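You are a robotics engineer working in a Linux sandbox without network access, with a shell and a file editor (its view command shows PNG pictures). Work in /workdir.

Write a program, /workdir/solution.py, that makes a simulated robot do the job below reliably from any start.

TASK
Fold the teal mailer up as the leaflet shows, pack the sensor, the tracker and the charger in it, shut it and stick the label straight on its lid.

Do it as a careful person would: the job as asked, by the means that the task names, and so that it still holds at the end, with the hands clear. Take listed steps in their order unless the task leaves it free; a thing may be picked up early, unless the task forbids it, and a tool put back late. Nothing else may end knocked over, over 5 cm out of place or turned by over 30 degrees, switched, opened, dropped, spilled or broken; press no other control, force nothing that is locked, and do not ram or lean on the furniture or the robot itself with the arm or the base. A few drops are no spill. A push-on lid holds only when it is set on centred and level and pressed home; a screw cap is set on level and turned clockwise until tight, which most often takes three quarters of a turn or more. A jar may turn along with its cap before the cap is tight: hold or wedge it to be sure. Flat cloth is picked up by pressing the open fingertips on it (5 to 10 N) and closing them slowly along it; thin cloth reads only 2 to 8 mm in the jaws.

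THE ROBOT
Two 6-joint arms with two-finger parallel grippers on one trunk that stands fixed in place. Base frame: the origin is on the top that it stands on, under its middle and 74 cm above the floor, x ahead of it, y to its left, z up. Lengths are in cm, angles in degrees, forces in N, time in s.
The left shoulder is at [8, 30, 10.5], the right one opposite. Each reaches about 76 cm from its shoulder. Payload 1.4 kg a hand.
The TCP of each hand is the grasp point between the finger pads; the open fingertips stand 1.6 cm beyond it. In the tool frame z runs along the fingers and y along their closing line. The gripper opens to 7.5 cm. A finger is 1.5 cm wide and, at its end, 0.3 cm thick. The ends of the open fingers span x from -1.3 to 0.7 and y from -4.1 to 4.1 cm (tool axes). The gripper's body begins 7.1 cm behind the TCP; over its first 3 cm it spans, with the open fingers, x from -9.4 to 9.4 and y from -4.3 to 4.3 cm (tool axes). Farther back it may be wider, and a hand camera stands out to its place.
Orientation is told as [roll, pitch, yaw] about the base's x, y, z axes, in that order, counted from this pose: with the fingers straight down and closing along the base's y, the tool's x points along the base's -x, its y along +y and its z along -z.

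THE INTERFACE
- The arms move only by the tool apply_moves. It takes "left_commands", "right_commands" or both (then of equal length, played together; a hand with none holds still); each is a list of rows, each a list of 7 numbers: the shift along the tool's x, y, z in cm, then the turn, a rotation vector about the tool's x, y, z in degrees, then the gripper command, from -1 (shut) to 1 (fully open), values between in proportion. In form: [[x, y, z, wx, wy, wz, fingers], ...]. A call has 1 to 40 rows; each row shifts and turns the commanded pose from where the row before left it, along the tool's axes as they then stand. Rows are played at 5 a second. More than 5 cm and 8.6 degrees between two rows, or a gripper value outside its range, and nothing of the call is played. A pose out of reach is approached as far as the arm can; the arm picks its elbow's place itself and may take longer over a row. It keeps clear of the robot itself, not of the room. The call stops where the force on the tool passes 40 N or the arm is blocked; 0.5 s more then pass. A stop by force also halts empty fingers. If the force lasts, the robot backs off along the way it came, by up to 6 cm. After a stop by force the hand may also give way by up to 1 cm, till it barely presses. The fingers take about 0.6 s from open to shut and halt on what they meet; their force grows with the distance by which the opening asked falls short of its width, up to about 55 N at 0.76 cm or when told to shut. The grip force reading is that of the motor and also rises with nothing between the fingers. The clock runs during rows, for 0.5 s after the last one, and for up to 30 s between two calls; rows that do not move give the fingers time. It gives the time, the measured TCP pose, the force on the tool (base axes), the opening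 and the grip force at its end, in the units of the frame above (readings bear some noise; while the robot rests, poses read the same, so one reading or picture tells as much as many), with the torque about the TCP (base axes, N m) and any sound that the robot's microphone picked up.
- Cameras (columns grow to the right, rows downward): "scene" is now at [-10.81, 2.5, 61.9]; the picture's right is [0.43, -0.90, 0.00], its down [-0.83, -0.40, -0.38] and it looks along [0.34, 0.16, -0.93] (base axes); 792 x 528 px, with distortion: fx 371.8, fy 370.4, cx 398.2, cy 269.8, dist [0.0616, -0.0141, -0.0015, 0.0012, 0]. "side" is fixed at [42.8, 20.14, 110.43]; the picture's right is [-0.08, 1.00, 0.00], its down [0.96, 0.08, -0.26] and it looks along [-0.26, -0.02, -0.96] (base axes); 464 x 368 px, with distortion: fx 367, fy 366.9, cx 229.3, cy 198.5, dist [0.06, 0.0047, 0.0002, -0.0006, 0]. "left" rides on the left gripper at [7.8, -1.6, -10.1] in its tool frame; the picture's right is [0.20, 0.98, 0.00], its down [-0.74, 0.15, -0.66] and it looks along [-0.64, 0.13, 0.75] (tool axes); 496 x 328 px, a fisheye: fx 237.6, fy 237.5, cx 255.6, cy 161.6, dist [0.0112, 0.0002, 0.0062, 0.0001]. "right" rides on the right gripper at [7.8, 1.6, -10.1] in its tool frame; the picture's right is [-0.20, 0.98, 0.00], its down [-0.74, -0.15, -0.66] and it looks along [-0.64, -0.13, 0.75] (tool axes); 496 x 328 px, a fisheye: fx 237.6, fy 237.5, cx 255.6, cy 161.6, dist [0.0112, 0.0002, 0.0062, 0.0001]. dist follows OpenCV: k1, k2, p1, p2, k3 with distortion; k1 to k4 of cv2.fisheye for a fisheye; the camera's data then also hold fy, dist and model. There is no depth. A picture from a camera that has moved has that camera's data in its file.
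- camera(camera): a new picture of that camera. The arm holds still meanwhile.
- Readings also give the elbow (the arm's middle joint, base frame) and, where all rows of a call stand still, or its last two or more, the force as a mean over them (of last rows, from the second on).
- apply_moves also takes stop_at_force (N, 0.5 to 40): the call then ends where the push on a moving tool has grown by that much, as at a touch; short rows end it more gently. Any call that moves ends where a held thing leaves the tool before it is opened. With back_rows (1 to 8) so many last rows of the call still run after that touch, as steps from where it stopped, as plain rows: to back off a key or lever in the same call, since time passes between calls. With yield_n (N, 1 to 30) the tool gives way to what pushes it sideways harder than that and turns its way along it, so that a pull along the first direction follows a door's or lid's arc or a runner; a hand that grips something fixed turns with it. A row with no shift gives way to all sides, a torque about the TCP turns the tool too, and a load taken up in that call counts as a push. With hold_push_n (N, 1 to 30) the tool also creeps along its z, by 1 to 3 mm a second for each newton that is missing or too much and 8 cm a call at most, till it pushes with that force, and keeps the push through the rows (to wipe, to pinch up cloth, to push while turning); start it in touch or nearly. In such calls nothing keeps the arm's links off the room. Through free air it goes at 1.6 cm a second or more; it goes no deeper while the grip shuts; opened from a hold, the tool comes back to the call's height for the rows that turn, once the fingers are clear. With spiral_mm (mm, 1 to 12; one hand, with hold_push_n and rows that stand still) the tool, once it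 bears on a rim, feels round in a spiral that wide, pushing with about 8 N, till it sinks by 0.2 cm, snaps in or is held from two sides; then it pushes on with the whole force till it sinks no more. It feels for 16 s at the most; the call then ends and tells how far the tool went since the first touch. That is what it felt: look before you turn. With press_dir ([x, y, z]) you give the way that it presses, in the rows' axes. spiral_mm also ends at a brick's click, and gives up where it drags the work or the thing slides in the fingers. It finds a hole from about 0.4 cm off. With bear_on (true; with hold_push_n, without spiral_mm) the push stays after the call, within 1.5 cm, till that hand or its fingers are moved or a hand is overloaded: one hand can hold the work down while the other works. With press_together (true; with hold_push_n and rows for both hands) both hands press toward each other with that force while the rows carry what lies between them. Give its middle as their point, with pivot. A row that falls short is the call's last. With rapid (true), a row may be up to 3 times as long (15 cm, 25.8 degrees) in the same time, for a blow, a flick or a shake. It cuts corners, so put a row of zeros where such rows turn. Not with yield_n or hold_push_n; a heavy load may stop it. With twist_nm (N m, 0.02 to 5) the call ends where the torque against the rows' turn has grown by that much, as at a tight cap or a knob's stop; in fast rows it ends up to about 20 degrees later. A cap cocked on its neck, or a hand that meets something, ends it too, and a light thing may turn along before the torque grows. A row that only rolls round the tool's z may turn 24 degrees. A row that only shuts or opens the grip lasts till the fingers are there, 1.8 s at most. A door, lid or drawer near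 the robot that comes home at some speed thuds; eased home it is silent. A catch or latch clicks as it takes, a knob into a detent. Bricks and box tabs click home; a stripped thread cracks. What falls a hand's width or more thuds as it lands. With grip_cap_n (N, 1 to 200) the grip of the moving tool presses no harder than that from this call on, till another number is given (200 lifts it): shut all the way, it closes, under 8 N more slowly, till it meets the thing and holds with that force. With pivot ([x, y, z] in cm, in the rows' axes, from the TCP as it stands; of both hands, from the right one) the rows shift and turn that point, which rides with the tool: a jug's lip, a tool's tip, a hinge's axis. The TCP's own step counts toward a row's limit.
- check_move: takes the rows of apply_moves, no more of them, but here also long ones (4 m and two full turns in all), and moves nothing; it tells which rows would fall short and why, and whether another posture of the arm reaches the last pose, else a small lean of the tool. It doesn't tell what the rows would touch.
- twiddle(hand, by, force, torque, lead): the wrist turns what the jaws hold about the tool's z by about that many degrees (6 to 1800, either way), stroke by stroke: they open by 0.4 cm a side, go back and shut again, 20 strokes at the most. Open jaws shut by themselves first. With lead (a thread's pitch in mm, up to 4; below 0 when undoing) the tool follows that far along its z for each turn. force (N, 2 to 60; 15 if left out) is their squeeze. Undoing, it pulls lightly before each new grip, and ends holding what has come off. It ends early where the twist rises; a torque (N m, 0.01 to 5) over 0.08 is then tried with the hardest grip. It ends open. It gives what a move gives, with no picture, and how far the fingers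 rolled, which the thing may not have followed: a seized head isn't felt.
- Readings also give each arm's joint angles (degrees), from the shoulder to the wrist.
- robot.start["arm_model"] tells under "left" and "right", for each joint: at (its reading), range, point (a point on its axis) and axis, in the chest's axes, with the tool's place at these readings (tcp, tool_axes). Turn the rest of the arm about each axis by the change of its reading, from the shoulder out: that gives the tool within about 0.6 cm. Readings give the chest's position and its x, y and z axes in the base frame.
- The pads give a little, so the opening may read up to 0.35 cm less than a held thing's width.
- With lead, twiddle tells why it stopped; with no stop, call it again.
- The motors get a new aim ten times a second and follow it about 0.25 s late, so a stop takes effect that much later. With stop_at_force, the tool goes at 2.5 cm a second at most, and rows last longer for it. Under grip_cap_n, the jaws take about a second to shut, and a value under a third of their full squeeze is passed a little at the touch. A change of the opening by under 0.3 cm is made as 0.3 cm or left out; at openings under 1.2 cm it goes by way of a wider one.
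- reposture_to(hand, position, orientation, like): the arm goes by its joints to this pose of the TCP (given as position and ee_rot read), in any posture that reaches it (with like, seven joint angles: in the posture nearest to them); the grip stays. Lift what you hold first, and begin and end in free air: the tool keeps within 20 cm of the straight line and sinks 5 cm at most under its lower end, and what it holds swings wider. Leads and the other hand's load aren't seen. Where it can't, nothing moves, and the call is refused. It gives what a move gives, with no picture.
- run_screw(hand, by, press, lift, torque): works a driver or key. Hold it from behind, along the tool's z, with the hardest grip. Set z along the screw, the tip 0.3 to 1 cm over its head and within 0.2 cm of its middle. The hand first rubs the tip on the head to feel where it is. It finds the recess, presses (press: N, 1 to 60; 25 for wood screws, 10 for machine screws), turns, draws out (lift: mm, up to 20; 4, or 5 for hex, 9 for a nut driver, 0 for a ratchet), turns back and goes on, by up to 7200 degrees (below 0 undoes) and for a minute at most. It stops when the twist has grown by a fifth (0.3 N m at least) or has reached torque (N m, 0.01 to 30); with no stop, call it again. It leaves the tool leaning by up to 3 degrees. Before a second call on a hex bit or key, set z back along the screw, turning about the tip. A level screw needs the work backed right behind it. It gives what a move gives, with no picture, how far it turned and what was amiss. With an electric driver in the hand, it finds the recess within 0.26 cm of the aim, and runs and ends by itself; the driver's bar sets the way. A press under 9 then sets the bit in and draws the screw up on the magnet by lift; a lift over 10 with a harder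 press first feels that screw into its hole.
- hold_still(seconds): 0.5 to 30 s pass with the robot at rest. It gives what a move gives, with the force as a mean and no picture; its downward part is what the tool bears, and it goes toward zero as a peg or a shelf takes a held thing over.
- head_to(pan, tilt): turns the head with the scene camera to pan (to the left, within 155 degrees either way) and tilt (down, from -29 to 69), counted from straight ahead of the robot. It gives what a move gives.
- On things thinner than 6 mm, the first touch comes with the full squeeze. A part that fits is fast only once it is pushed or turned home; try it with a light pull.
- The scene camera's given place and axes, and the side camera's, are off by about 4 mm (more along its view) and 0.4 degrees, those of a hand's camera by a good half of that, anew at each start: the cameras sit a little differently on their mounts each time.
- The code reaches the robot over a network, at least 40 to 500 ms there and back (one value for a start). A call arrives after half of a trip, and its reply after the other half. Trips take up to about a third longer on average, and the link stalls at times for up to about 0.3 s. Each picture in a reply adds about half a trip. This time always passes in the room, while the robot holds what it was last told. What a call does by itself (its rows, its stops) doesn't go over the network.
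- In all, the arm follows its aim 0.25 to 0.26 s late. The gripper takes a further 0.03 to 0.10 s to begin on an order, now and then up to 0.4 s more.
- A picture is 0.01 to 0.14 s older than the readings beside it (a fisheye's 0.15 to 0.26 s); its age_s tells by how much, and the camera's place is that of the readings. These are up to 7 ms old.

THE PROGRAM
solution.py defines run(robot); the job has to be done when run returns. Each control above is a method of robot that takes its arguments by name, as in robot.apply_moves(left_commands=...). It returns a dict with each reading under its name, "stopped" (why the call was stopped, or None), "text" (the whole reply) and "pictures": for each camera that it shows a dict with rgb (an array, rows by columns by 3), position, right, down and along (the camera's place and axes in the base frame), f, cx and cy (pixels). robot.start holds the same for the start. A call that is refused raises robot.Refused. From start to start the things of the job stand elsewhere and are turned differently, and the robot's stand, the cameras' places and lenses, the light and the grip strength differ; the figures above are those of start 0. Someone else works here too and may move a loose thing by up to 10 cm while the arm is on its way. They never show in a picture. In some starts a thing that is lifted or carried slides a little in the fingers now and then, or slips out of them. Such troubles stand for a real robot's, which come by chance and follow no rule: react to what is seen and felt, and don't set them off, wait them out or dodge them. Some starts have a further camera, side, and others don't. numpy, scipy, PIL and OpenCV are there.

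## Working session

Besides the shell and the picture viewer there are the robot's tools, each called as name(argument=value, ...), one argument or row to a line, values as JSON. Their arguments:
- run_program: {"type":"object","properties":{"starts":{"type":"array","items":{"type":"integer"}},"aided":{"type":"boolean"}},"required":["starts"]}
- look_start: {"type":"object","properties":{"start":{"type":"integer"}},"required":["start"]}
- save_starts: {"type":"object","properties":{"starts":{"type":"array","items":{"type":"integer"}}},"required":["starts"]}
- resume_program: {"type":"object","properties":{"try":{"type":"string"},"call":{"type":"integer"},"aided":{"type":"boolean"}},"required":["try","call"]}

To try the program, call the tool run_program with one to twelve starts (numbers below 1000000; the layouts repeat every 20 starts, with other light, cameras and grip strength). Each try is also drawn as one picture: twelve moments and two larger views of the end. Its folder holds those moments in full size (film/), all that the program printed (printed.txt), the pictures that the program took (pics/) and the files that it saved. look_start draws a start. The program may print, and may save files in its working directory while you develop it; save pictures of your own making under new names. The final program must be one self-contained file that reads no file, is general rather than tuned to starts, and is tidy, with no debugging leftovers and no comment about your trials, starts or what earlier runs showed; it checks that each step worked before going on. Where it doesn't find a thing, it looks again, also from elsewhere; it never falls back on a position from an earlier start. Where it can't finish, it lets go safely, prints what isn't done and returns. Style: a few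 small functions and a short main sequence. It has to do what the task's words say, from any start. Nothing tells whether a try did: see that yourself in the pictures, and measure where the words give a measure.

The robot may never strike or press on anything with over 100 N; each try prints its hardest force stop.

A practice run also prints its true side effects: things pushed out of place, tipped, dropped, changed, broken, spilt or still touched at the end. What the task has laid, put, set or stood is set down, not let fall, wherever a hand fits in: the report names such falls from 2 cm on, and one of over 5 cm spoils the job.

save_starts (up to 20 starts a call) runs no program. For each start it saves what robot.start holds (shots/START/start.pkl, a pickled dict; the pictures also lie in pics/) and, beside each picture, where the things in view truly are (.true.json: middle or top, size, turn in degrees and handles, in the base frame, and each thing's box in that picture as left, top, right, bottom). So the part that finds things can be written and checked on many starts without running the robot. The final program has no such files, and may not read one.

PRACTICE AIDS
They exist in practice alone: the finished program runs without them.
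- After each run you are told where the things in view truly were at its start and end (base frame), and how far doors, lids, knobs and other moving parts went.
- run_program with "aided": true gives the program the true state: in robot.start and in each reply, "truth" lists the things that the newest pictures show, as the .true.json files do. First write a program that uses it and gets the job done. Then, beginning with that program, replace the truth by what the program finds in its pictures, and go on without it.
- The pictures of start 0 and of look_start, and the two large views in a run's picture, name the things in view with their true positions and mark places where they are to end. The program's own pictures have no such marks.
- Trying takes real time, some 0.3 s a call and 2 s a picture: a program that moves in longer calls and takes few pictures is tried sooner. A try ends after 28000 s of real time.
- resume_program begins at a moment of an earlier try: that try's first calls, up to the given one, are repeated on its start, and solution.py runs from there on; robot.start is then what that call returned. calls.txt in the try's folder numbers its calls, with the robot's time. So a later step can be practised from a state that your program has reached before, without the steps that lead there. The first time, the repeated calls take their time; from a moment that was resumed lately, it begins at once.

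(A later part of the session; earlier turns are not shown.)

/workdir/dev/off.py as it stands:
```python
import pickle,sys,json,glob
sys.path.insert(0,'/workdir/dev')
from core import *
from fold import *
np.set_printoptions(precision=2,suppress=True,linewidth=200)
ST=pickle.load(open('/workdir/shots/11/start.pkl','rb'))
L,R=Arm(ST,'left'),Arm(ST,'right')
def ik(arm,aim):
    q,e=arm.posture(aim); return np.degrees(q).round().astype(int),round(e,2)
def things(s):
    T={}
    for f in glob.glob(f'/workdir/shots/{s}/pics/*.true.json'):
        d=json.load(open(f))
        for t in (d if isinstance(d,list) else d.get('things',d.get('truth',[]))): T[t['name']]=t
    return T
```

```bash
cd /workdir/dev; cat lid.py pack.py label.py main.py
```

```text
from steps import *


def on_lid(opened, s, v, d=0.0):
    """A point s from the hinge and d under the lid, which stands open by that angle."""
    return np.array([-5.65, v, 6.45]) + s * way(0, -opened) + d * way(0, 90 - opened)


def fold_wing(job, side):
    """Hold the box by its front wall and crease one of the lid's wings."""
    place_box(job, 6, 0, -45 * side)
    box, (worker, holder), opened = job.box.on(side), job.arms[::side], 90 - job.folds["lid"]

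    def grip(angle):
        along, out = way(0, -opened), turn(way(0, -opened), -angle) @ Y
        return box.aim(on_lid(opened, 6.0, 8.65) + 3.3 * out, pointing(-along - 0.8 * out, -out))

    start = job.folds.get(("wing", side), 0)
    pinch(job, holder, box.aim((5.65, -4.5, 4.0), hand(90, 48)), 5, 6 * Z)
    pinch(job, worker, grip(start), 6 if start < 30 else 3.5, -5 * grip(start).R[:, 2])
    job.folds["wing", side] = 90
    crease(job, worker, grip, (start, 152, 92))
    loose = grip(92).but(gap=2.5)
    job.move({worker: [loose, loose, loose.but(by=box.axes @ (3.5 * way(0, 90 - opened)) - 2.5 * loose.R[:, 2])]})
    job.lift(holder, gap=4, by=6)


def fold_tuck(job):
    """Crease the tuck flap at the lid's end."""
    place_box(job, 6, 0, -45)
    box, arm, opened, start = job.box, job.right, 90 - job.folds["lid"], job.folds.get("tuck", 0)

    def grip(angle):
        out = way(0, angle - opened)
        return box.aim(on_lid(opened, 11.05, 3) + 3.6 * out, pointing(Y - out, -Y))

    pinch(job, arm, grip(start), 5, box.axes @ (5 * way(0, start - opened)))
    job.folds["tuck"] = 72
    crease(job, arm, grip, (start, 135, 80))
    loose = grip(80).but(gap=2.5)
    job.move({arm: [loose, loose, loose.but(by=box.axes @ (5 * way(0, 80 - opened)))]})


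def fold_flaps(job):
    for side in (-1, 1):
        job.insist(lambda: fold_wing(job, side), lambda: job.folds["wing", side] > 80, "a wing of the lid does not stay in")
        job.captive.add(("wing", side))
    job.insist(lambda: fold_tuck(job), lambda: job.folds["tuck"] > 58, "the tuck flap does not stay bent")


def close_lid(job):
    """Roll the lid down with one hand while the other keeps the tuck flap bent in behind the front wall."""
    box, (pusher, guide), start = job.box, job.arms, 90 - job.folds["lid"]

    def on_top(opened, push=0.0, ahead=0.0):
        R = pointing(way(0, np.interp(opened, [30, 100], [50, 25])), -Z)
        return box.aim(on_lid(opened, 8.8, -1, -0.25), R, 6, push * way(0, 90 - opened) + ahead * X)

    def on_tuck(opened, fold, push=0.0, r=3.8, off=0.3):
        out, face = way(0, fold - opened), way(0, fold - opened - 90)
        return box.aim(on_lid(opened, 11.05, 0) + r * out + off * face, pointing(way(90 - box.yaw, 18), -Y), force=-push * face)

    if start > 20:
        hold = box.aim((4.7, -3, 6.6), pointing(way(90 - box.yaw, 20), -Y))
        job.hover({guide: hold.but(by=5 * Z), pusher: on_top(start).but(by=box.axes @ (-4 * way(0, 90 - start)))})
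        job.move({guide: [hold.but(by=1.5 * Z), hold, hold.but(force=-10 * Z)]}, 8)
        job.move({pusher: [on_top(start)] + [on_top(opened, 2.5) for opened in (115, 95, 78, 62, 50) if opened < start] + [on_top(42, 2.5, -1)]}, 8)
        local(job, box, guide, pusher); truth(job)  # DEV
        job.move({guide: [hold, hold.but(by=0.6 * Z), hold.but(by=box.axes @ (6, 0, 1)), on_tuck(42, 80, off=3)]}, 10)
        for opened, fold, r, push in ((42, 85, 3.8, 0.5), (42, 103, 3.8, 2.5), (42, 120, 3.8, 4), (35, 120, 3.7, 4), (28, 118, 3.4, 4), (20, 112, 2.8, 4)):
            job.move({pusher: on_top(opened, 3, 0.5 * push - 1), guide: on_tuck(opened, fold, push, r)}, 4)
        local(job, box, guide, pusher); truth(job)  # DEV
        job.move({guide: [guide.aim.but(force=(0, 0, 0)), on_tuck(20, 100, r=2, off=5)], pusher: on_top(18, 3, -1)})
    else:
        job.hover({pusher: on_top(start).but(by=4 * Z)})
    job.folds.update({"lid": 90, "tuck": 90})
    job.move({pusher: [on_top(8, 4), on_top(0, 6), on_top(0, 12)]}, 5, rest=2)
    local(job, box, pusher); truth(job)  # DEV
    job.wait(CREEP)
    job.lift(pusher)


def shut(job):
    job.insist(lambda: close_lid(job), lambda: job.folds["lid"] > 84 and job.folds["tuck"] > 78, "the lid does not stay shut")
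    job.folds.update({"lid": 90, "tuck": 90})
    job.captive.update(("lid", "tuck"))
from lid import *

SLOTS = {"sensor": 5.2, "charger": -5.2, "tracker": 0.0}


def holding(job, name):
    if abs(job.right.gap - SIZES[name][1]) > 0.8:
        raise Stuck(f"the {name} is not in the fingers")


def come_over(job, name, thing, grasp):
    """Bring the hand over a thing and, after a closer look from it, down to just above; tells the aim on the thing."""
    arm = job.right
    job.travel({arm: thing.aim(*grasp).but(by=7 * Z, gap=OPEN)})
    closer = find_thing(name, job.plan((thing.x, thing.y), 16, SIZES[name][2], arm))
    job.compare_thing(name, closer, arm)  # DEV
    if closer:
        closer = Frame(closer.x, closer.y, thing.yaw + wrapped(closer.yaw - thing.yaw, 180))
        if closer.differs(thing, 2, 15):
            raise Stuck(f"the {name} has been moved")
    aim = (closer or thing).aim(*grasp)
    job.move({arm: aim.but(by=2.5 * Z)}, 10, rest=1)
    job.settle([arm])
    if np.linalg.norm((arm.pose()[0] - aim.p)[:2]) > 0.8:
        raise Stuck(f"the hand does not get over the {name}")
    return aim


def take(job, name, thing, grasp):
    arm, aim = job.right, come_over(job, name, thing, grasp)
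    job.move({arm: [aim, aim, aim.but(gap=0)]}, 8, rest=4)
    show(job, arm, tag=name)  # DEV
    job.lift(arm, by=5)
    holding(job, name)


def set_down(job, name, aim, opening):
    arm = job.right
    job.move({arm: aim.but(by=1.5 * Z)}, 10, rest=1)
    job.settle([arm])
    job.move({arm: [aim, aim.but(force=-3 * Z)]}, 5, rest=1)
    show(job, arm, tag='down')  # DEV
    holding(job, name)
    loose = aim.but(gap=arm.gap + opening)
    job.move({arm: [loose] * 3 + [loose.but(by=-3 * aim.R[:, 2]), loose.but(by=5 * Z - 3 * aim.R[:, 2])]})


def reachable_grasp(job, name, thing, tilts, room):
    """The first grasp across a thing's width, told in its frame, that the right hand has room for."""
    for tilt in tilts:
        for heading in (0, 180):
            grasp = (0, 0, 0.5), hand(heading, tilt), SIZES[name][1] + 2.4
            aim = thing.aim(*grasp)
            if job.right.reaches([aim, aim.but(by=7 * Z)], room) and job.allows(job.right, aim):
                return grasp
    return None


def draw_out(job, name, thing):
    """Slide a thing that lies too near the mast or the arm's foot toward the open table beside the mailer."""
    shift = (23, min(-12, surface(job.box, job.folds)[:, 1].min() - 5), 0) - thing.at((0, 0, 0))
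    shift *= min(1, 15 / np.linalg.norm(shift))
    presses = [((0, 0, SIZES[name][2]), hand(heading, tilt)) for heading in range(0, 360, 15) for tilt in (-15, 15)]
    press = max(presses, key=lambda press: min(job.right.room(thing.aim(*press).but(by=by)) for by in (0, 7 * Z, shift)))
    drag(job, job.right, come_over(job, name, thing, press), shift)


def parking(job, name):
    return {"sensor": Frame(job.edge - 12.7, -32, -80), "tracker": Frame(job.edge - 4.2, -35, 0), "charger": Frame(job.edge - 4.2, -28, 0)}[name]


def park(job, name):
    """Put a thing by, beyond the sweep of the blank and where it is easy to take again."""
    thing = job.find(name)
    grasp = reachable_grasp(job, name, thing, (20, 10, 0, -10, -20), 3)
    if grasp is None:
        draw_out(job, name, thing)
        return
    down, _ = first_reached(job.right, ([aim, aim.but(by=5 * Z)] for by in (0, 180, 15, -15, 165, 195)
                                        for aim in [parking(job, name).aim((0, 0, 0.5), turn(Z, by) @ grasp[1])]))
    take(job, name, thing, grasp)
    job.travel({job.right: down.but(by=5 * Z)})
    holding(job, name)
    set_down(job, name, down, 1.6)


def clear_table(job):
    for name in ("sensor", "tracker", "charger"):
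        job.insist(lambda: park(job, name), lambda: not job.find(name).differs(parking(job, name), 2.5, 180), f"the {name} lies in the way", tries=7)


def put_in(job, name):
    arm, thing = job.right, job.find(name)
    grasp = reachable_grasp(job, name, thing, (20, 10, 30), 0.7)
    if grasp is None:
        park(job, name)
        raise Stuck(f"the {name} had to be turned first")
    take(job, name, thing, grasp)
    job.lift(arm, by=4)
    job.look()
    down = job.box.aim((-0.4, SLOTS[name], 0.8), hand(180, 20, -2.3 * SLOTS[name]))
    job.travel({arm: down.but(by=9 * Z - 2 * down.R[:, 2] * (1, 1, 0))})
    holding(job, name)
    job.move({arm: down.but(by=-4 * down.R[:, 2])})
    set_down(job, name, down, 0.8)
    job.lift(arm, by=3)


def left_out(job, name):
    thing = find_thing(name, job.plan((17, -8), 38, SIZES[name][2]))
    job.compare_thing(name, thing, None)  # DEV
    return thing and (np.abs(job.box.local(thing.at((0, 0, 0)))) > (5.65, 9.8, 1)).any()


def pack(job):
    """Turn the box so that the label will go on easily, and lay the three things in it side by side."""
    (_, skew, _), _ = choose_grip(job.left, find_label(job))
    place_box(job, 8, -6, -55 - max(skew, 0))
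    for name in SLOTS:
        job.insist(lambda: put_in(job, name), lambda: not left_out(job, name), f"the {name} is not in the mailer", tries=5)
from pack import *

LID_TOP, FEEDER_TOP = 6.45, 7.5


def label_axes(slope, skew, twist=0.0):
    """Hand axes in the label's frame for a pinch that bends its end up by slope and sideways by twist."""
    return spin(np.radians([twist, -slope, 0])) @ pointing(way(180 + skew, 0), -way(90 + skew, 0))


def label_on_feeder(job, arm=None):
    label = find_thing("label", job.plan((10, 52), 26, FEEDER_TOP, arm))
    job.compare_thing("label", label, arm)  # DEV
    return label


def find_label(job):
    """The label on its feeder, with u toward the end that juts out; the left arm first leans out of the way."""
    for spot, heading, arm in (((52, 14, 16), -20, None), ((45, 5, 24), -35, None), ((24, 38, 19), 60, job.left)):
        job.travel({job.left: Aim(spot, hand(heading, 30), OPEN)})
        label = label_on_feeder(job, arm)
        if label:
            label = Frame(label.x, label.y, wrapped(label.yaw, 180))
            body = [(u, v, z) for u in np.linspace(-10, 1.8, 7) for v in np.linspace(-6, 6, 7) for z in (2, 5, FEEDER_TOP)]
            job.feeder = np.array([label.at(p) for p in body + [(4, v, FEEDER_TOP) for v in range(-3, 4)]])
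            return label
    raise Stuck("the label is not to be seen")


def scoop(label, slope, skew, twist):
    """Aims that bring one finger under the label's jutting end, bend that up and close on it."""
    R, wide = label_axes(slope, skew, twist), max(3.8, (0.7 + 1.4 * np.sin(np.radians(slope))) / np.cos(np.radians(slope)))

    def lifted(share, gap):
        tip = (1.6, -skew / 60, FEEDER_TOP) + 2.65 * way(0, -share * slope) - 1.55 * way(0, -slope)
        return label.aim(tip, R, gap, finger=-Z)

    under, out = lifted(0, wide + 1).but(by=min(0, slope / 45 - 1.3) * Z), 0.7 + 1.55 * np.cos(np.radians(slope))
    return [under.but(by=label.axes @ (out + 0.3, 0, 0.5)), under.but(by=label.axes @ (out, 0, 0)), under,
            lifted(0.35, 0.79 * wide), lifted(0.7, 2), lifted(1, 1), lifted(1, 0)]


def choose_grip(arm, label):
    """The flattest and straightest pinch that the arm reaches, and its path up to where the label hangs free."""
    grips = [(slope, skew, twist) for slope in range(15, 71, 5) for skew in range(-45, 31, 15) for twist in (0, 10, -10)]
    for slope, skew, twist in sorted(grips, key=lambda grip: grip[0] + 0.5 * abs(grip[1]) + 3 * abs(grip[2])):
        path = scoop(label, slope, skew, twist)
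        if arm.reaches(path[2::2], 0.3) and arm.posture(path[0])[1] < 0.4 and arm.posture(path[2])[0][4] < np.radians(163):
            with suppress(Stuck):
                return (slope, skew, twist), path + first_reached(arm, (
                    [label.aim((u, -skew / 60, 13.5), label_axes(steep, skew + by, twist))]
                    for u in (3, 5, 7, 10) for by in (0, -15, -30, -50) for steep in (slope + 10, 50, 60, 40)), 0.4)
    raise Stuck("the label is out of reach")


def take_label(job):
    """Peel the label off and show it to the head camera; tells the pinch's skew and where the label lies in it."""
    arm, seen = job.left, find_label(job)
    (slope, skew, twist), path = choose_grip(arm, seen)
    print(slope, skew, twist)  # DEV
    job.travel({arm: path[0]})
    job.move({arm: path[1]}, rest=1)
    job.settle([arm])
    job.move({arm: path[2:7]}, 2, rest=4)
    local(job, seen, arm)  # DEV
    job.move({arm: path[7]}, 4)
    shown = Frame(job.edge - 3, job.box.y + 5, job.box.yaw + 180)
    job.travel({arm: shown.aim((0, 0, 16), label_axes(30, skew))})
    plan = job.plan((shown.x + 3, shown.y), 14, 13)
    plan.hide_dark()
    held = find_held_label(plan, arm.pose()[0], shown.axes @ turn(Y, -30))
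    job.compare_held(plan, shown)  # DEV
    if held is None and label_on_feeder(job):
        raise Stuck("the label has stayed on the feeder")
    behind, aside, askew = (1.2, skew / 45, twist * np.sin(np.radians(slope))) if held is None else held
    return skew - askew * (1 if abs(askew) > 4 else 0.5), behind, aside


def lay_label(job):
    """Touch the label's far end down, roll the rest on, and hold it with the other hand while the fingers slide off."""
    (arm, presser), (skew, behind, aside) = job.arms, take_label(job)
    goal = Frame(*job.box.at((0, 1.8, 0))[:2], job.box.yaw + 180)

    def lay(chord, above=0.0):
        return goal.aim((-4.25, -aside, LID_TOP + above) + (8.5 - behind) * way(0, -chord), label_axes(30, skew))

    job.move({arm: lay(50, 1.5)}, 10, rest=1)
    job.settle([arm])
    job.move({arm: [lay(chord) for chord in (50, 42, 36, 29, 22, 15, 8)]}, 4, rest=1)
    press = goal.aim((-2, 0, LID_TOP), hand(-20, 40), 3)
    job.travel({presser: press.but(by=4 * Z)})
    job.move({presser: [press, press.but(force=-6 * Z)]}, 6, rest=1)
    local(job, goal, arm, presser)  # DEV
    job.move({arm: arm.aim.but(gap=0.8)}, rest=2)
    job.move({arm: arm.aim.but(by=goal.axes @ (3.5, 0, 0))}, 3, rest=1)
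    job.lift(arm)
    job.lift(presser, by=4)


def label_on_lid(job):
    label = find_thing("label", job.plan((job.box.x, job.box.y), 16, LID_TOP))
    job.compare_thing("label", label, None)  # DEV
    return label


def stick_label(job):
    """Lay the label on the lid and dab it down from its middle to both ends."""
    job.insist(lambda: lay_label(job), lambda: label_on_lid(job), "the label is not on the lid")
    arm, label = job.right, label_on_lid(job)
    label = Frame(label.x, label.y, job.box.yaw + wrapped(label.yaw - job.box.yaw, 180))
    dabs = [label.aim((u, 0, LID_TOP), hand(180, 15), 3) for u in (0, 1.2, 2.4, 3.6, -1.2, -2.4, -3.6)]
    job.travel({arm: dabs[0].but(by=3 * Z)})
    for dab in dabs:
        above, pressed = dab.but(by=1.2 * Z), dab.but(force=-7 * Z)
        job.move({arm: [above, above, dab, pressed, pressed, pressed, pressed]}, 6)
        local(job, label, arm)  # DEV
        job.move({arm: [dab, above]}, 6)
    job.lift(arm, by=4)
    job.aside()
    job.look()
    label = label_on_lid(job)
    if not label or abs(wrapped(label.yaw - job.box.yaw, 180)) > 7:
        raise Stuck("the label does not lie straight on the lid")
from label import *

STEPS = [(survey, "finding the mailer"), (clear_table, "making room"), (raise_walls, "raising the front and back walls"),
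         (fold_ears, "turning the ears in"), (roll_sides, "locking the side walls"), (fold_flaps, "creasing the lid's flaps"),
         (pack, "packing the sensor, the tracker and the charger"), (shut, "shutting the lid"), (stick_label, "sticking the label on")]


def run(robot):
    job = Job(robot)
    for done, (step, _) in enumerate(STEPS):
        try:
            step(job)
        except (Stuck, robot.Refused) as why:
            print(f"Stopped: {why}. Not done: {'; '.join(what for _, what in STEPS[done:])}.")
            with suppress(Stuck, robot.Refused):
                job.let_go()
                job.aside()
            return
    print("The mailer is folded, packed, shut and labelled.")
```

```bash
cd /workdir/dev; cat harness.py; cat tr.py tj.py; cat pr.sh
```

```text
import os, pickle, time, builtins, traceback
np.set_printoptions(precision=2, suppress=True, linewidth=220)
TRUE = {}
def print(*a, **k):
    with open('log.txt', 'a') as f: builtins.print(*a, **k, file=f)


USUAL = ('text', 'clock', 'chest position', 'chest axes', 'head pan, tilt', 'pictures', 'truth')


class Counting:
    """Dev only: counts the calls, and keeps the truth and readings beside each picture."""
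    def __init__(s, robot, n=0): s.robot, s.n, s.start, s.Refused, s.log, s.last, s.shot = robot, n, robot.start, robot.Refused, [], robot.start, {}
    def __getattr__(s, name):
        def call(**k):
            s.n += 1
            if name == 'apply_moves' and BREAK and s.n >= BREAK[0] and len(next(iter(k.values()))) > 12:
                BREAK.pop(0); s.robot.apply_moves(**{a: b[:len(b) // 2] for a, b in k.items()}); raise s.Refused('fake')
            r = getattr(s.robot, name)(**k)
            if 'truth' in r: TRUE.update({t['name']: t for t in r['truth']})
            if name == 'camera':
                s.shot = {t['name']: t for t in r.get('truth', [])}
                s.log.append((s.n, k['camera'], r.get('truth'), s.last.get('left_joint angles'), s.last.get('right_joint angles')))
            elif name != 'check_move':
                s.last = r
                odd = [f'{k[:26]}: {str(v)[:90]}' for k, v in r.items() if k not in USUAL and not k.startswith(('left_', 'right_')) and 'allow' not in k and not k.startswith('stopped in') and v]
                if odd: print('     !', s.n, r['clock'], *odd)
            return r
        return call


def show(job, *arms, tag=''):
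    for a in arms:
        p, R = a.pose()
        print('   ', job.robot.n, job.robot.last['clock'], tag, a.name[0], 'aim', a.aim.p.round(1), 'err', (p - a.aim.p).round(1), np.degrees(turn_of(R @ a.aim.R.T)).round(), 'F', a.force.round(), 'w', a.gap)


def local(job, box, *arms):
    for a in arms:
        at = lambda p: box.local(p).round(1)
        p, R = a.pose()
        print('   ', job.robot.n, job.robot.last['clock'], a.name[0], 'aim', at(a.aim.p), 'is', at(p), 'rot', round(np.degrees(np.linalg.norm(turn_of(R @ a.aim.R.T)))), 'F', (box.axes.T @ a.force).round(), 'w', a.gap)


NAMES = {'outer': 'outer wall', 'top': 'wall top', 'inner': 'inner wall', 'wing': 'lid wing', 'front': 'front wall', 'back': 'back wall', 'tuck': 'tuck flap'}
def true_name(k): return 'teal mailer ' + (NAMES.get(k, k) if isinstance(k, str) else ('right ' if k[1] > 0 else 'left ') + NAMES.get(k[0], k[0]))
def true_folds(T): return {k: T[true_name(k)]['now'] for k in PANELS if true_name(k) in T}
def short(k): return k[:5] if isinstance(k, str) else k[0].replace('front ear', 'fe').replace('back ear', 'be') + '+-'[k[1] < 0]
def true_box(): t = TRUE['teal mailer']; return np.array([*t['centre'][:2], wrapped(t['yaw'] - 90)])


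def truth(job, tag=''):
    if not TRUE: return
    job.robot.camera(camera='side' if job.has_side else 'scene')
    t = job.robot.shot.get('teal mailer')
    print('    T', job.robot.n, tag, t and f"box {true_box().round(1)} z {t['centre'][2]} tilt {t['tilt']}",
          *[f'{short(k)} {v:.0f}' for k, v in true_folds(job.robot.shot).items() if abs(v) > 1.5 and (k not in job.captive or abs(v - 90) > 6)])


def compare(job, found, plan, loose):
    out = ['  L' if loose else '  l', job.robot.n, job.robot.last['clock'], getattr(plan, 'dbg', [None])[0]]
    if found:
        x = np.array([found[0].x, found[0].y, found[0].yaw]); out.append(x.round(1))
    if 'teal mailer' in TRUE:
        T, now, t = true_folds(TRUE), true_folds(job.robot.shot), true_box()
        out += ['err', np.r_[x[:2] - t[:2], wrapped(x[2] - t[2])].round(1)] if found else ['NOT FOUND', t]
        if TRUE['teal mailer']['tilt'] > 2: out.append(f"tilt {TRUE['teal mailer']['tilt']}")
        if found and loose:
            out += [f"{short(k)} {found[1][k]:.0f}/{T.get(k, np.nan):.0f}{'' if k in now else '?'}" for k in loose]
            out += [f"({short(k)} {job.folds.get(k, 0):.0f}/{v:.0f})" for k, v in now.items() if k not in loose and abs(v - job.folds.get(k, 0)) > 6]
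    elif found: out += [f"{short(k)} {found[1][k]:.0f}" for k in loose]
    print(*out)
    if hasattr(plan, 'dbg'):
        cv2.imwrite(f'fit_{job.robot.n:04}.jpg', np.hstack([plan.rgb[..., ::-1], np.dstack([plan.heed * 60, plan.dbg[1] * 255, plan.dbg[2] * 255])]).clip(0, 255).astype(np.uint8))


def compare_thing(job, name, thing, arm):
    out = ['  F', job.robot.n, name, arm.name if arm else 'scene', thing and np.array([thing.x, thing.y, thing.yaw]).round(1)]
    if name in TRUE:
        t = TRUE[name]; yaw = t['yaw'] - 90 * (name == 'label')
        out += ['err', np.r_[thing.x - t['centre'][0], thing.y - t['centre'][1], wrapped(thing.yaw - yaw, 180)].round(1)] if thing else ['true', t['centre'], yaw]
        out += [f"z {t['centre'][2]} tilt {t.get('tilt')}", '' if name in job.robot.shot else 'STALE']
    print(*out)


def compare_held(job, plan, shown):
    out = ['  H', job.robot.n, plan.dbg[0].round(1), round(float(plan.dbg[1]), 1)]
    if 'label' in TRUE:
        t = TRUE['label']; out += ['true', (shown.axes.T @ (np.array(t['centre']) - job.left.pose()[0])).round(1), round(wrapped(t['yaw'] - 90 - shown.yaw, 180)), t.get('tilt')]
    print(*out)
    cv2.imwrite(f'fit_{job.robot.n:04}.jpg', np.hstack([plan.rgb[..., ::-1], np.dstack([plan.heed * 60, plan.dbg[2] * 255, plan.dbg[3] * 255])]).clip(0, 255).astype(np.uint8))


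Job.compare, Job.compare_thing, Job.compare_held = compare, compare_thing, compare_held
Job.depth = Job.k = Job.skip = Job.step = 0


def mark(start):
    return (start['clock'], tuple(start['left_joint angles']), tuple(start['right_joint angles']))


class Enough(Exception): pass


TRACE = []
plain_note = Rig.note
def note(job, reply):
    import sys
    f, who = sys._getframe(1), []
    while f and len(who) < 6: who.append(f.f_code.co_name); f = f.f_back
    before = {a.name: dict(aim=freeze(a.aim), goal=a.goal, way=a.way, trim=a.trim, cmd=getattr(a, 'cmd', None), zero=a.zero) for a in job.arms}
    cut = plain_note(job, reply)
    for a in job.arms: before[a.name].update(q=a.q, bent=a.bent(), pose=a.pose(), force=a.force, gap=a.gap)
    TRACE.append((job.robot.n, reply['clock'], who, cut, job.box and (job.box.x, job.box.y, job.box.yaw), before))
    if SPY and SPY[0] <= job.robot.n <= SPY[1]: truth(job, ' '.join(who[1:4]))
    return cut
Rig.note = note


def checkpoint(job, step, k, tag):
    job.wait(0.5)
    name = f'ck_{step}_{k}'
    pickle.dump((step, k, job.robot.n, freeze({'TRUE': TRUE, **{a: b for a, b in job.__dict__.items() if a not in ('robot', 'arms')}})), open(name + '.pkl', 'wb'))
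    open(name + '.mark', 'w').write(repr(mark(job.robot.last)))
    print(f'== {step}.{k} {tag} call {job.robot.n} t {job.robot.last["clock"]} cpu {time.process_time():.0f}')
    pickle.dump(job.robot.log, open('log.pkl', 'wb')); pickle.dump(TRACE, open('trace.pkl', 'wb'))
    if (step, k) >= LAST: raise Enough


plain_insist = Job.insist
def insist(job, act, done, failure, tries=3):
    top = job.depth == 0 and 'put in place' not in failure
    if top:
        job.k += 1
        if job.k <= job.skip: return
    job.depth += 1
    count = [0]
    def counted():
        count[0] += 1
        if count[0] > 1: print('  AGAIN', count[0], failure)
        act()
    try: plain_insist(job, counted, done, failure, tries)
    finally: job.depth -= 1
    if top: checkpoint(job, job.step, job.k, failure[:30])
Job.insist = insist


def run(robot):
    state = None
    if robot.start['clock'] > 0:
        import glob
        for path in sorted(glob.glob('/workdir/runs/*/ck_*.mark'), reverse=True):
            if open(path).read() == repr(mark(robot.start)):
                state = pickle.load(open(path[:-5] + '.pkl', 'rb')); print('resumed', path); break
    if state is None:
        robot = Counting(robot); job = Job(robot); done = skip = 0
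        job.has_side = 'side' in robot.start['pictures']
    else:
        done, skip, n, fields = state
        robot = Counting(robot, n); job = Job.__new__(Job); job.__dict__.update(thaw(fields)); job.robot = robot
        job.arms = job.left, job.right; TRUE.update(job.__dict__.pop('TRUE', {}))
    try:
        for k, (step, _) in list(enumerate(STEPS))[done:]:
            job.step, job.k, job.depth, job.skip = k, 0, 0, skip if k == done else 0
            step(job)
            if job.k == 0 or k == len(STEPS) - 1: checkpoint(job, k + 1, 0, step.__name__)
        print('ALL DONE')
    except Enough:
        pass
    except (Stuck, robot.Refused) as why:
        print('STUCK', repr(why), job.robot.n)
        with suppress(Stuck, robot.Refused):
            job.let_go()
            job.aside()
    except Exception:
        print('CRASH', traceback.format_exc())
    finally:
        pickle.dump(robot.log, open('log.pkl', 'wb'))
        pickle.dump(TRACE, open('trace.pkl', 'wb'))


def freeze(x):
    if isinstance(x, dict): return {k: freeze(v) for k, v in x.items()}
    if isinstance(x, (list, tuple)): return type(x)(freeze(v) for v in x)
    if type(x).__name__ in globals() and hasattr(x, '__dict__'): return {'__class__': type(x).__name__, **freeze(x.__dict__)}
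    return x


def thaw(x):
    if isinstance(x, dict):
        x = {k: thaw(v) for k, v in x.items()}
        if '__class__' in x:
            c = globals()[x.pop('__class__')]; o = c.__new__(c); o.__dict__.update(x); return o
        return x
    if isinstance(x, (list, tuple)): return type(x)(thaw(v) for v in x)
    return x


LAST, BREAK, SPY = (99, 0), [], None
"""tr.py RUN_startN from to [arms] : per call trace in the box frame"""
import sys,pickle,numpy as np
from fold import *
np.set_printoptions(precision=1,suppress=True,linewidth=220)
T=pickle.load(open(f'/workdir/runs/{sys.argv[1]}/trace.pkl','rb'))
for n,t,who,cut,box,A in T:
    if int(sys.argv[2])<=n<=int(sys.argv[3]):
        B=Frame(*box); out=[]
        for a in sys.argv[4] if len(sys.argv)>4 else 'lr':
            d=A['left' if a=='l' else 'right']; p,R=d['pose']
            out.append(f"{a} {B.local(d['aim']['p'])} e{B.axes.T@(p-d['aim']['p'])} {np.degrees(np.linalg.norm(turn_of(R@d['aim']['R'].T))):.0f}o F{(B.axes.T@d['force']).round().astype(int)} w{d['gap']:.1f}")
        print(' '.join(f"{n} {t} {'/'.join(w for w in who[1:4] if w not in ('move','<lambda>','counted'))} {' '.join(out)} {cut[:30]}".replace('[ ','[').split()))
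import sys,pickle,numpy as np
np.set_printoptions(precision=1,suppress=True,linewidth=220,sign=' ',floatmode='fixed')
T=pickle.load(open(f'/workdir/runs/{sys.argv[1]}/trace.pkl','rb'))
D=np.degrees
for n,t,who,cut,box,A in T:
    d=A[sys.argv[4]]
    if int(sys.argv[2])<=n<=int(sys.argv[3]) and d['cmd'] is not None:
        print(n,who[2][:6].ljust(6),D(d['q']).round().astype(int),'w',''.join('+' if w>.9 else '-' if w<-.9 else '0' for w in d['way']),'tr',D(d['trim']),'c-q',D(d['cmd']-d['q']),'e',D(d['bent']-d['goal']))
#!/bin/bash
# pr.sh run [start] [from-regex] : compact log
for f in /workdir/runs/$1_start${2:-*}/log.txt; do echo "## $f"; sed -n "/${3:-.}/,\$p" $f | grep -v '^  l .*err \[.\{0,1\}0\.[0-4]* .\{0,1\}0\.[0-6]* ' | sed 's/  */ /g; s/\[ /[/g; s/ \]/]/g; s/z 0.9 tilt 0//; s/hand out of reach, a: row [0-9]* //; s/the arm would meet/meet/' | awk '{k=($1=="!")?$4" "$5" "$8:""; if(k!=""&&k==p){c++;next} if(c)print "   (+"c" more)"; c=0; p=k; print}' | cut -c1-${W:-230}; done
```

```bash
cd /workdir; cat dev/sync_exp.py; ls runs/048*; cat runs/048*/log.txt 2>/dev/null | head -60; cat runs/048*/printed.txt | head -40
```

```text
def run(robot):
    robot = Counting(robot); job = Job(robot); job.has_side = False
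    dice = np.random.default_rng(1)
    def wander(tag):
        a = job.robot.n + 1
        for k in range(7):
            job.move({arm: Aim(np.array([38, 28 * arm.side, 17]) + dice.uniform(-1, 1, 3) * (8, 10, 5), hand(*(dice.uniform(-1, 1, 3) * (35, 20, 20) + (0, 15, 0))), OPEN) for arm in job.arms}, 20, rest=2)
        print('PHASE', tag, a, job.robot.n)
    r = robot.check_move(left_commands=[[0, 0, 0, 0, 0, 0, 1]]); print(r)
    r = robot.check_move(left_commands=[[-80, 0, 0, 0, 0, 0, 1]]); print(r)
    wander('initial')
    print(robot.last['text'])
    for arm in job.arms:
        r = robot.last
        r = robot.reposture_to(hand=arm.name, position=r[arm.name + '_position'], orientation=r[arm.name + '_ee_rot'], like=r[arm.name + '_joint angles']); print(r['text'][:400], r['clock'])
        arm.resync(); a = arm.told; arm.read(r); print('moved by', arm.told[0] - a[0])
    wander('reposture')
    job.move({arm: Aim((55, 30 * arm.side, 20), hand(0, 10), OPEN) for arm in job.arms}, 20, rest=2)
    before = job.right.sent
    r = robot.apply_moves(right_commands=[[0, 0, -3, 0, 0, 0, 1]] * 10, left_commands=[[0, 0, -0.1, 0, 0, 0, 1]] * 10); print(r['text'])
    job.right.read(r); job.left.read(r); job.right.resync()
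    k = int(re.search(r'row (\d+)', r['text'])[1]); job.left.sent = (job.left.sent[0] - 0.1 * k * job.left.sent[1][:, 2], job.left.sent[1])
    print('before', before, 'told', job.right.told)
    wander('reach')
    r = robot.apply_moves(right_commands=[[0, 0, -1, 0, 0, 0, 1]] * 4, stop_at_force=0.5); print(r['text']); job.note(r)
    wander('stop')
    pickle.dump(TRACE, open('trace.pkl', 'wb'))
calls.txt
film
film.png
log.txt
pics
printed.txt
solution.py
trace.pkl
{'stopped': None, 'text': 'every row is in reach', 'every row is in reach': '', 'truth': [{'name': 'teal mailer', 'centre': [25.8, 9.1, 0.2], 'size': [19.6, 11.3, 0.3], 'yaw': 92.0, 'tilt': 0, 'foot_top_z': [0.0, 0.3]}, {'name': 'sensor', 'centre': [24.7, -21.1, 0.9], 'size': [7.0, 4.5, 1.8], 'yaw': 88.0, 'tilt': 0, 'foot_top_z': [0.0, 1.8]}, {'name': 'teal mailer inside', 'top': [25.4, 9.1, 0.3], 'size': [15.2, 8.6], 'yaw': 92.0}, {'name': 'tracker', 'centre': [13.4, -19.8, 0.9], 'size': [6.2, 4.0, 1.7], 'yaw': 118.0, 'tilt': 0, 'foot_top_z': [0.0, 1.7]}, {'name': 'charger', 'centre': [1.3, -14.4, 0.9], 'size': [6.6, 4.4, 1.8], 'yaw': 87.0, 'tilt': 0, 'foot_top_z': [0.0, 1.8]}, {'name': 'label', 'centre': [13.2, 53.2, 7.5], 'size': [6.0, 8.5, 0.0], 'yaw': 119.0, 'tilt': 0, 'foot_top_z': [7.4, 7.6]}, {'name': 'teal mailer right front ear', 'centre': [34.1, 21.3, 0.2], 'handles': [[33.7, 23.3, 0.2]], 'moves': 'turns', 'axis': [1.0, 0.03, 0.0], 'pivot': [34.4, 18.8, 0.2], 'now': -0.0, 'shut_open': [90.0, 0.0]}, {'name': 'teal mailer right inner wall', 'centre': [25.3, 29.0, 0.2], 'handles': [[25.2, 31.3, 0.2]], 'moves': 'turns', 'axis': [1.0, 0.03, 0.0], 'pivot': [25.3, 25.9, 0.2], 'now': 0.0, 'shut_open': [90.0, 0.0]}, {'name': 'teal mailer right wall top', 'centre': [25.4, 25.6, 0.2], 'moves': 'turns', 'axis':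 [1.0, 0.03, 0.0], 'pivot': [25.4, 25.2, 0.2], 'now': 0.0, 'shut_open': [90.0, 0.0]}, {'name': 'teal mailer right outer wall', 'centre': [25.5, 22.1, 0.2], 'moves': 'turns', 'axis': [1.0, 0.03, 0.0], 'pivot': [25.6, 18.9, 0.2], 'now': -0.0, 'shut_open': [90.0, 0.0]}, {'name': 'teal mailer front wall', 'centre': [34.6, 9.3, 0.2], 'moves': 'turns', 'axis': [0.03, -1.0, 0.0], 'pivot': [31.5, 9.3, 0.2], 'now': -0.0, 'shut_open': [90.0, 0.0]}, {'name': 'teal mailer left inner wall', 'centre': [26.4, -10.8, 0.2], 'handles': [[26.5, -13.1, 0.2]], 'moves': 'turns', 'axis': [-1.0, -0.03, 0.0], 'pivot': [26.3, -7.7, 0.2], 'now': 0.0, 'shut_open': [90.0, 0.0]}, {'name': 'teal mailer right back ear', 'centre': [16.8, 20.8, 0.2], 'handles': [[17.2, 22.8, 0.2]], 'moves': 'turns', 'axis': [1.0, 0.03, 0.0], 'pivot': [16.7, 18.3, 0.2], 'now': 0.0, 'shut_open': [90.0, 0.0]}, {'name': 'teal mailer left wall top', 'centre': [26.3, -7.4, 0.2], 'moves': 'turns', 'axis': [-1.0, -0.03, 0.0], 'pivot': [26.3, -7.0, 0.2], 'now': 0.0, 'shut_open': [90.0, 0.0]}, {'name': 'teal mailer left front ear', 'centre': [34.8, -2.6, 0.2], 'handles': [[34.5, -4.6, 0.2]], 'moves': 'turns', 'axis': [-1.0, -0.03, 0.0], 'pivot': [35.0, -0.1, 0.2], 'now': -0.0, 'shut_open': [90.0, 0.0]}, {'name': 'teal mailer left outer wall', 'centre': [26.2, -3.9, 0.2], 'moves': 'turns', 'axis': [-1.0, -0.03, 0.0], 'pivot': [26.1, -0.7, 0.2], 'now': -0.0, 'shut_open': [90.0, 0.0]}], 'pictures': {}}
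{'stopped': None, 'text': 'left hand would fall short: row 1 (row 1: joint 4 at its end (1 is at the shoulder); short by 74.7 cm and 0.0 degrees; no clear posture reaches the last pose from here)', 'left hand would fall short': 'row 1 (row 1: joint 4 at its end (1 is at the shoulder); short by 74.7 cm and 0.0 degrees; no clear posture reaches the last pose from here)', 'truth': [{'name': 'teal mailer', 'centre': [25.8, 9.1, 0.2], 'size': [19.6, 11.3, 0.3], 'yaw': 92.0, 'tilt': 0, 'foot_top_z': [0.0, 0.3]}, {'name': 'sensor', 'centre': [24.7, -21.1, 0.9], 'size': [7.0, 4.5, 1.8], 'yaw': 88.0, 'tilt': 0, 'foot_top_z': [0.0, 1.8]}, {'name': 'teal mailer inside', 'top': [25.4, 9.1, 0.3], 'size': [15.2, 8.6], 'yaw': 92.0}, {'name': 'tracker', 'centre': [13.4, -19.8, 0.9], 'size': [6.2, 4.0, 1.7], 'yaw': 118.0, 'tilt': 0, 'foot_top_z': [0.0, 1.7]}, {'name': 'charger', 'centre': [1.3, -14.4, 0.9], 'size': [6.6, 4.4, 1.8], 'yaw': 87.0, 'tilt': 0, 'foot_top_z': [0.0, 1.8]}, {'name': 'label', 'centre': [13.2, 53.2, 7.5], 'size': [6.0, 8.5, 0.0], 'yaw': 119.0, 'tilt': 0, 'foot_top_z': [7.4, 7.6]}, {'name': 'teal mailer right front ear', 'centre': [34.1, 21.3, 0.2], 'handles': [[33.7, 23.3, 0.2]], 'moves': 'turns', 'axis': [1.0, 0.03, 0.0], 'pivot': [34.4, 18.8, 0.2], 'now': -0.0, 'shut_open': [90.0, 0.0]}, {'name': 'teal mailer right inner wall', 'centre': [25.3, 29.0, 0.2], 'handles': [[25.2, 31.3, 0.2]], 'moves': 'turns', 'axis': [1.0, 0.03, 0.0], 'pivot': [25.3, 25.9, 0.2], 'now': 0.0, 'shut_open': [90.0, 0.0]}, {'name': 'teal mailer right wall top', 'centre': [25.4, 25.6, 0.2], 'moves': 'turns', 'axis': [1.0, 0.03, 0.0], 'pivot': [25.4, 25.2, 0.2], 'now': 0.0, 'shut_open': [90.0, 0.0]}, {'name': 'teal mailer right outer wall', 'centre': [25.5, 22.1, 0.2], 'moves': 'turns', 'axis':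 [1.0, 0.03, 0.0], 'pivot': [25.6, 18.9, 0.2], 'now': -0.0, 'shut_open': [90.0, 0.0]}, {'name': 'teal mailer front wall', 'centre': [34.6, 9.3, 0.2], 'moves': 'turns', 'axis': [0.03, -1.0, 0.0], 'pivot': [31.5, 9.3, 0.2], 'now': -0.0, 'shut_open': [90.0, 0.0]}, {'name': 'teal mailer left inner wall', 'centre': [26.4, -10.8, 0.2], 'handles': [[26.5, -13.1, 0.2]], 'moves': 'turns', 'axis': [-1.0, -0.03, 0.0], 'pivot': [26.3, -7.7, 0.2], 'now': 0.0, 'shut_open': [90.0, 0.0]}, {'name': 'teal mailer right back ear', 'centre': [16.8, 20.8, 0.2], 'handles': [[17.2, 22.8, 0.2]], 'moves': 'turns', 'axis': [1.0, 0.03, 0.0], 'pivot': [16.7, 18.3, 0.2], 'now': 0.0, 'shut_open': [90.0, 0.0]}, {'name': 'teal mailer left wall top', 'centre': [26.3, -7.4, 0.2], 'moves': 'turns', 'axis': [-1.0, -0.03, 0.0], 'pivot': [26.3, -7.0, 0.2], 'now': 0.0, 'shut_open': [90.0, 0.0]}, {'name': 'teal mailer left front ear', 'centre': [34.8, -2.6, 0.2], 'handles': [[34.5, -4.6, 0.2]], 'moves': 'turns', 'axis': [-1.0, -0.03, 0.0], 'pivot': [35.0, -0.1, 0.2], 'now': -0.0, 'shut_open': [90.0, 0.0]}, {'name': 'teal mailer left outer wall', 'centre': [26.2, -3.9, 0.2], 'moves': 'turns', 'axis': [-1.0, -0.03, 0.0], 'pivot': [26.1, -0.7, 0.2], 'now': -0.0, 'shut_open': [90.0, 0.0]}], 'pictures': {}}
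     ? IK left 1.3 [  6.  30.  54.  86. 109. -12.]
     ? IK left 2.1 [ -3.   3.  83.  86. 102.  15.]
     ? IK left 0.8 [ 25. -10.  99.  64. 102.  39.]
     ? IK right 2.5 [ 13.   3.  80.  86.  91. -19.]
     ? IK right 1.7 [ 23.  22.  61.  83. 115.  35.]
PHASE initial 3 9
clock: 16.6
left_position: [43.61, 26.58, 19.25]
left_ee_rot: [18.1, -21.2, -39.8]
left_ft_force: [-3.1, 0.8, -2.4]
left_mean force: [-4.41, 0.11, -3.12]
left_torque: [0.03, 0.05, 0.07]
left_gripper_width: 7.51
left_gripper_force: 0.2
left_joint angles: [10.9, 8.1, 0.0, 83.0, 62.0, 96.0, -27.0]
left_elbow: [11.61, 28.89, 36.6]
right_position: [42.63, -19.62, 20.17]
right_ee_rot: [-12.2, -25.5, -12.4]
right_ft_force: [-5.9, -4.1, -5.5]
right_mean force: [-5.91, -3.72, -4.82]
right_torque: [0.03, 0.08, 0.08]
right_gripper_width: 7.51
right_gripper_force: 0.0
right_joint angles: [22.8, 22.1, 0.0, 60.9, 82.8, 114.5, 34.8]
right_elbow: [17.01, -25.4, 35.01]
left joints allow a turn about the tool's z of: [90.0, -150.0]
right joints allow a turn about the tool's z of: [80.0, -160.0]
chest position: [-0.0, -0.01, 10.49]
chest axes: [[1.0, 0.0, 0.0], [0.0, 1.0, 0.0], [0.0, 0.0, 1.0]]
head pan, tilt: [19.0, 68.8]
clock: 17.4
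left_position: [43.59, 26.58, 19.25]
left_ee_rot: [18.2, -21.1, -39.9]
left_ft_force: [-1.1, -0.5, 0.9]
left_torque: [0.01, -0.03, 0.04]
left_gripper_width: 7.51
left_gripper_force: 0.1
left_joint angles: [10.9, 8.1, 0.0, 83.1, 62.0, 96.1, -27.1]
left_elbow: [11.61, 28.89, 36.6]
right_position: [42.64, -19.61, 20.18]
right_ee_rot: [-12.2, -25.6, -12.5]
right_ft_force: [-5.6, -3.4, -4.7 17.4
moved by [-0.02  0.   -0.  ]
clock: 18.2
left_position: [43.59, 26.58, 19.25]
left_ee_rot: [18.2, -21.1, -39.9]
left_ft_force: [-0.4, 0.1, -0.1]
left_torque: [0.01, -0.01, -0.01]
left_gripper_width: 7.51
left_gripper_force: 0.0
left_joint angles: [10.9, 8.1, 0.0, 83.1, 62.0, 96.1, -27.1]
left_elbow: [11.61, 28.89, 36.6]
right_position: [42.63, -19.65, 20.2]
right_ee_rot: [-12.2, -25.6, -12.5]
right_ft_force: [0.3, 0.0, -1.0]
 18.2
moved by [ 0.   -0.03  0.03]
     ? IK left 2.0 [13. 25. 52. 86. 81. -8.]
```

```bash
cd /workdir/dev; cat tk.py; ls ../runs | tail -3; R=$(ls ../runs | grep 048); grep PHASE ../runs/$R/log.txt; grep -o 'out of reach.\{0,200\}' ../runs/$R/log.txt | head -3; for r in $(grep PHASE ../runs/$R/log.txt | awk '{print $3"_"$4}'); do python3 tk.py $R ${r%_*} ${r#*_}; done
```

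```text
from off import *
import pickle,json
np.set_printoptions(precision=2,suppress=True,linewidth=220)
T=pickle.load(open(f'/workdir/runs/{sys.argv[1]}/trace.pkl','rb'))
lo,hi=int(sys.argv[2]),int(sys.argv[3])
for arm in (L,R):
    rows=[A[arm.name] for n,t,who,cut,box,A in T if lo<=n<=hi and A[arm.name]['cmd'] is not None and not np.any(A[arm.name]['aim']['force']) and who[2] in ('travel','settle','lift','wander') and A[arm.name]['aim']['p'][2]>4]
    def res(x):
        out=[]
        for d in rows:
            p,Rm,_=arm.forward(d['cmd']); S=spin(np.radians(x[3:6])); c=arm.tip
            z=arm.zero; arm.zero=np.zeros(6); q=arm.inverse(S@(p-c)+c+x[:3],S@Rm,d['cmd'])[0]
            out.append(np.degrees(q-d['q'])-d['way']*x[6:12])
        return np.array(out)
    f0=np.degrees(FRICTION)
    print(arm.name,len(rows),'before',res(np.r_[np.zeros(6),f0]).std(0),np.sqrt((res(np.r_[np.zeros(6),f0])**2).mean(0)))
    fit=least_squares(lambda x:res(x).ravel(),np.r_[np.zeros(6),f0],loss='soft_l1',f_scale=.5,diff_step=None,x_scale=1,jac=lambda x:np.stack([(res(x+e*.1).ravel()-res(x).ravel())/.1 for e in np.eye(12)],1),max_nfev=8)
    print('  T',fit.x[:6],'fric',fit.x[6:],'after',np.sqrt((res(fit.x)**2).mean(0)))
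046_start9
047_start11
048_start11
PHASE initial 3 9
PHASE reposture 12 18
PHASE reach 21 27
PHASE stop 29 35
out of reach, a: row 1 (row 1: joint 4 at its end (1 is at the shoulder); short by 2.0 cm and 0.0 degrees)
out of reach, approached as far as the arm can: row 1 (row 1: joint 4 at its end (1 is at the shoulder); short by 2.0 cm and 0.0 degrees)
left 7 before [0.13 0.25 0.27 0.59 0.27 0.18] [0.14 0.25 0.42 0.61 0.29 0.19]
  T [-0.08 -0.03 -0.12 -0.13  0.22 -0.06] fric [0.36 0.77 0.93 0.74 0.79 0.71] after [0.1  0.23 0.29 0.66 0.23 0.15]
right 7 before [0.15 0.26 0.22 0.16 0.31 0.16] [0.16 0.29 0.25 0.17 0.32 0.19]
  T [-0.05  0.02 -0.14 -0.01  0.27 -0.12] fric [0.38 0.87 0.99 0.86 1.02 0.91] after [0.15 0.25 0.14 0.13 0.17 0.09]
left 7 before [0.31 0.3  0.2  0.14 0.13 0.18] [0.31 0.32 0.24 0.17 0.13 0.18]
  T [-0.09  0.01  0.   -0.    0.11  0.04] fric [0.26 0.82 0.93 0.85 0.87 0.67] after [0.22 0.3  0.23 0.13 0.11 0.1 ]
right 7 before [0.24 0.21 0.2  0.15 0.2  0.17] [0.24 0.26 0.34 0.16 0.21 0.21]
  T [-0.08  0.02 -0.02  0.02  0.05 -0.12] fric [0.33 1.03 0.9  0.72 0.99 0.84] after [0.19 0.09 0.21 0.13 0.14 0.16]
left 7 before [0.23 0.77 0.91 0.87 0.17 0.15] [0.23 0.79 0.94 0.88 0.17 0.16]
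  T [ 0.02 -0.03 -0.01 -0.03  0.03  0.13] fric [0.23 0.68 0.85 0.67 0.92 0.67] after [0.12 0.71 0.88 0.82 0.15 0.24]
right 7 before [0.28 0.18 0.53 0.33 0.44 0.25] [0.36 0.18 0.69 0.64 0.67 0.7 ]
  T [-0.47 -0.49 -0.35 -0.94  1.05  0.21] fric [0.5  0.71 0.99 0.88 0.9  0.72] after [0.18 0.11 0.24 0.21 0.22 0.19]
left 7 before [0.19 0.22 0.17 0.17 0.22 0.15] [0.19 0.25 0.2  0.2  0.27 0.15]
  T [-0.1  -0.03 -0.12 -0.14  0.33  0.03] fric [0.27 0.94 0.87 0.76 0.96 0.77] after [0.06 0.19 0.13 0.16 0.18 0.16]
right 7 before [0.08 0.31 0.44 0.34 0.28 0.1 ] [0.13 0.32 0.46 0.67 0.28 0.15]
  T [ 0.37  0.    0.13  0.08 -0.69  0.08] fric [0.4  0.69 1.01 0.86 1.09 0.82] after [0.07 0.27 0.33 0.25 0.18 0.1 ]
```

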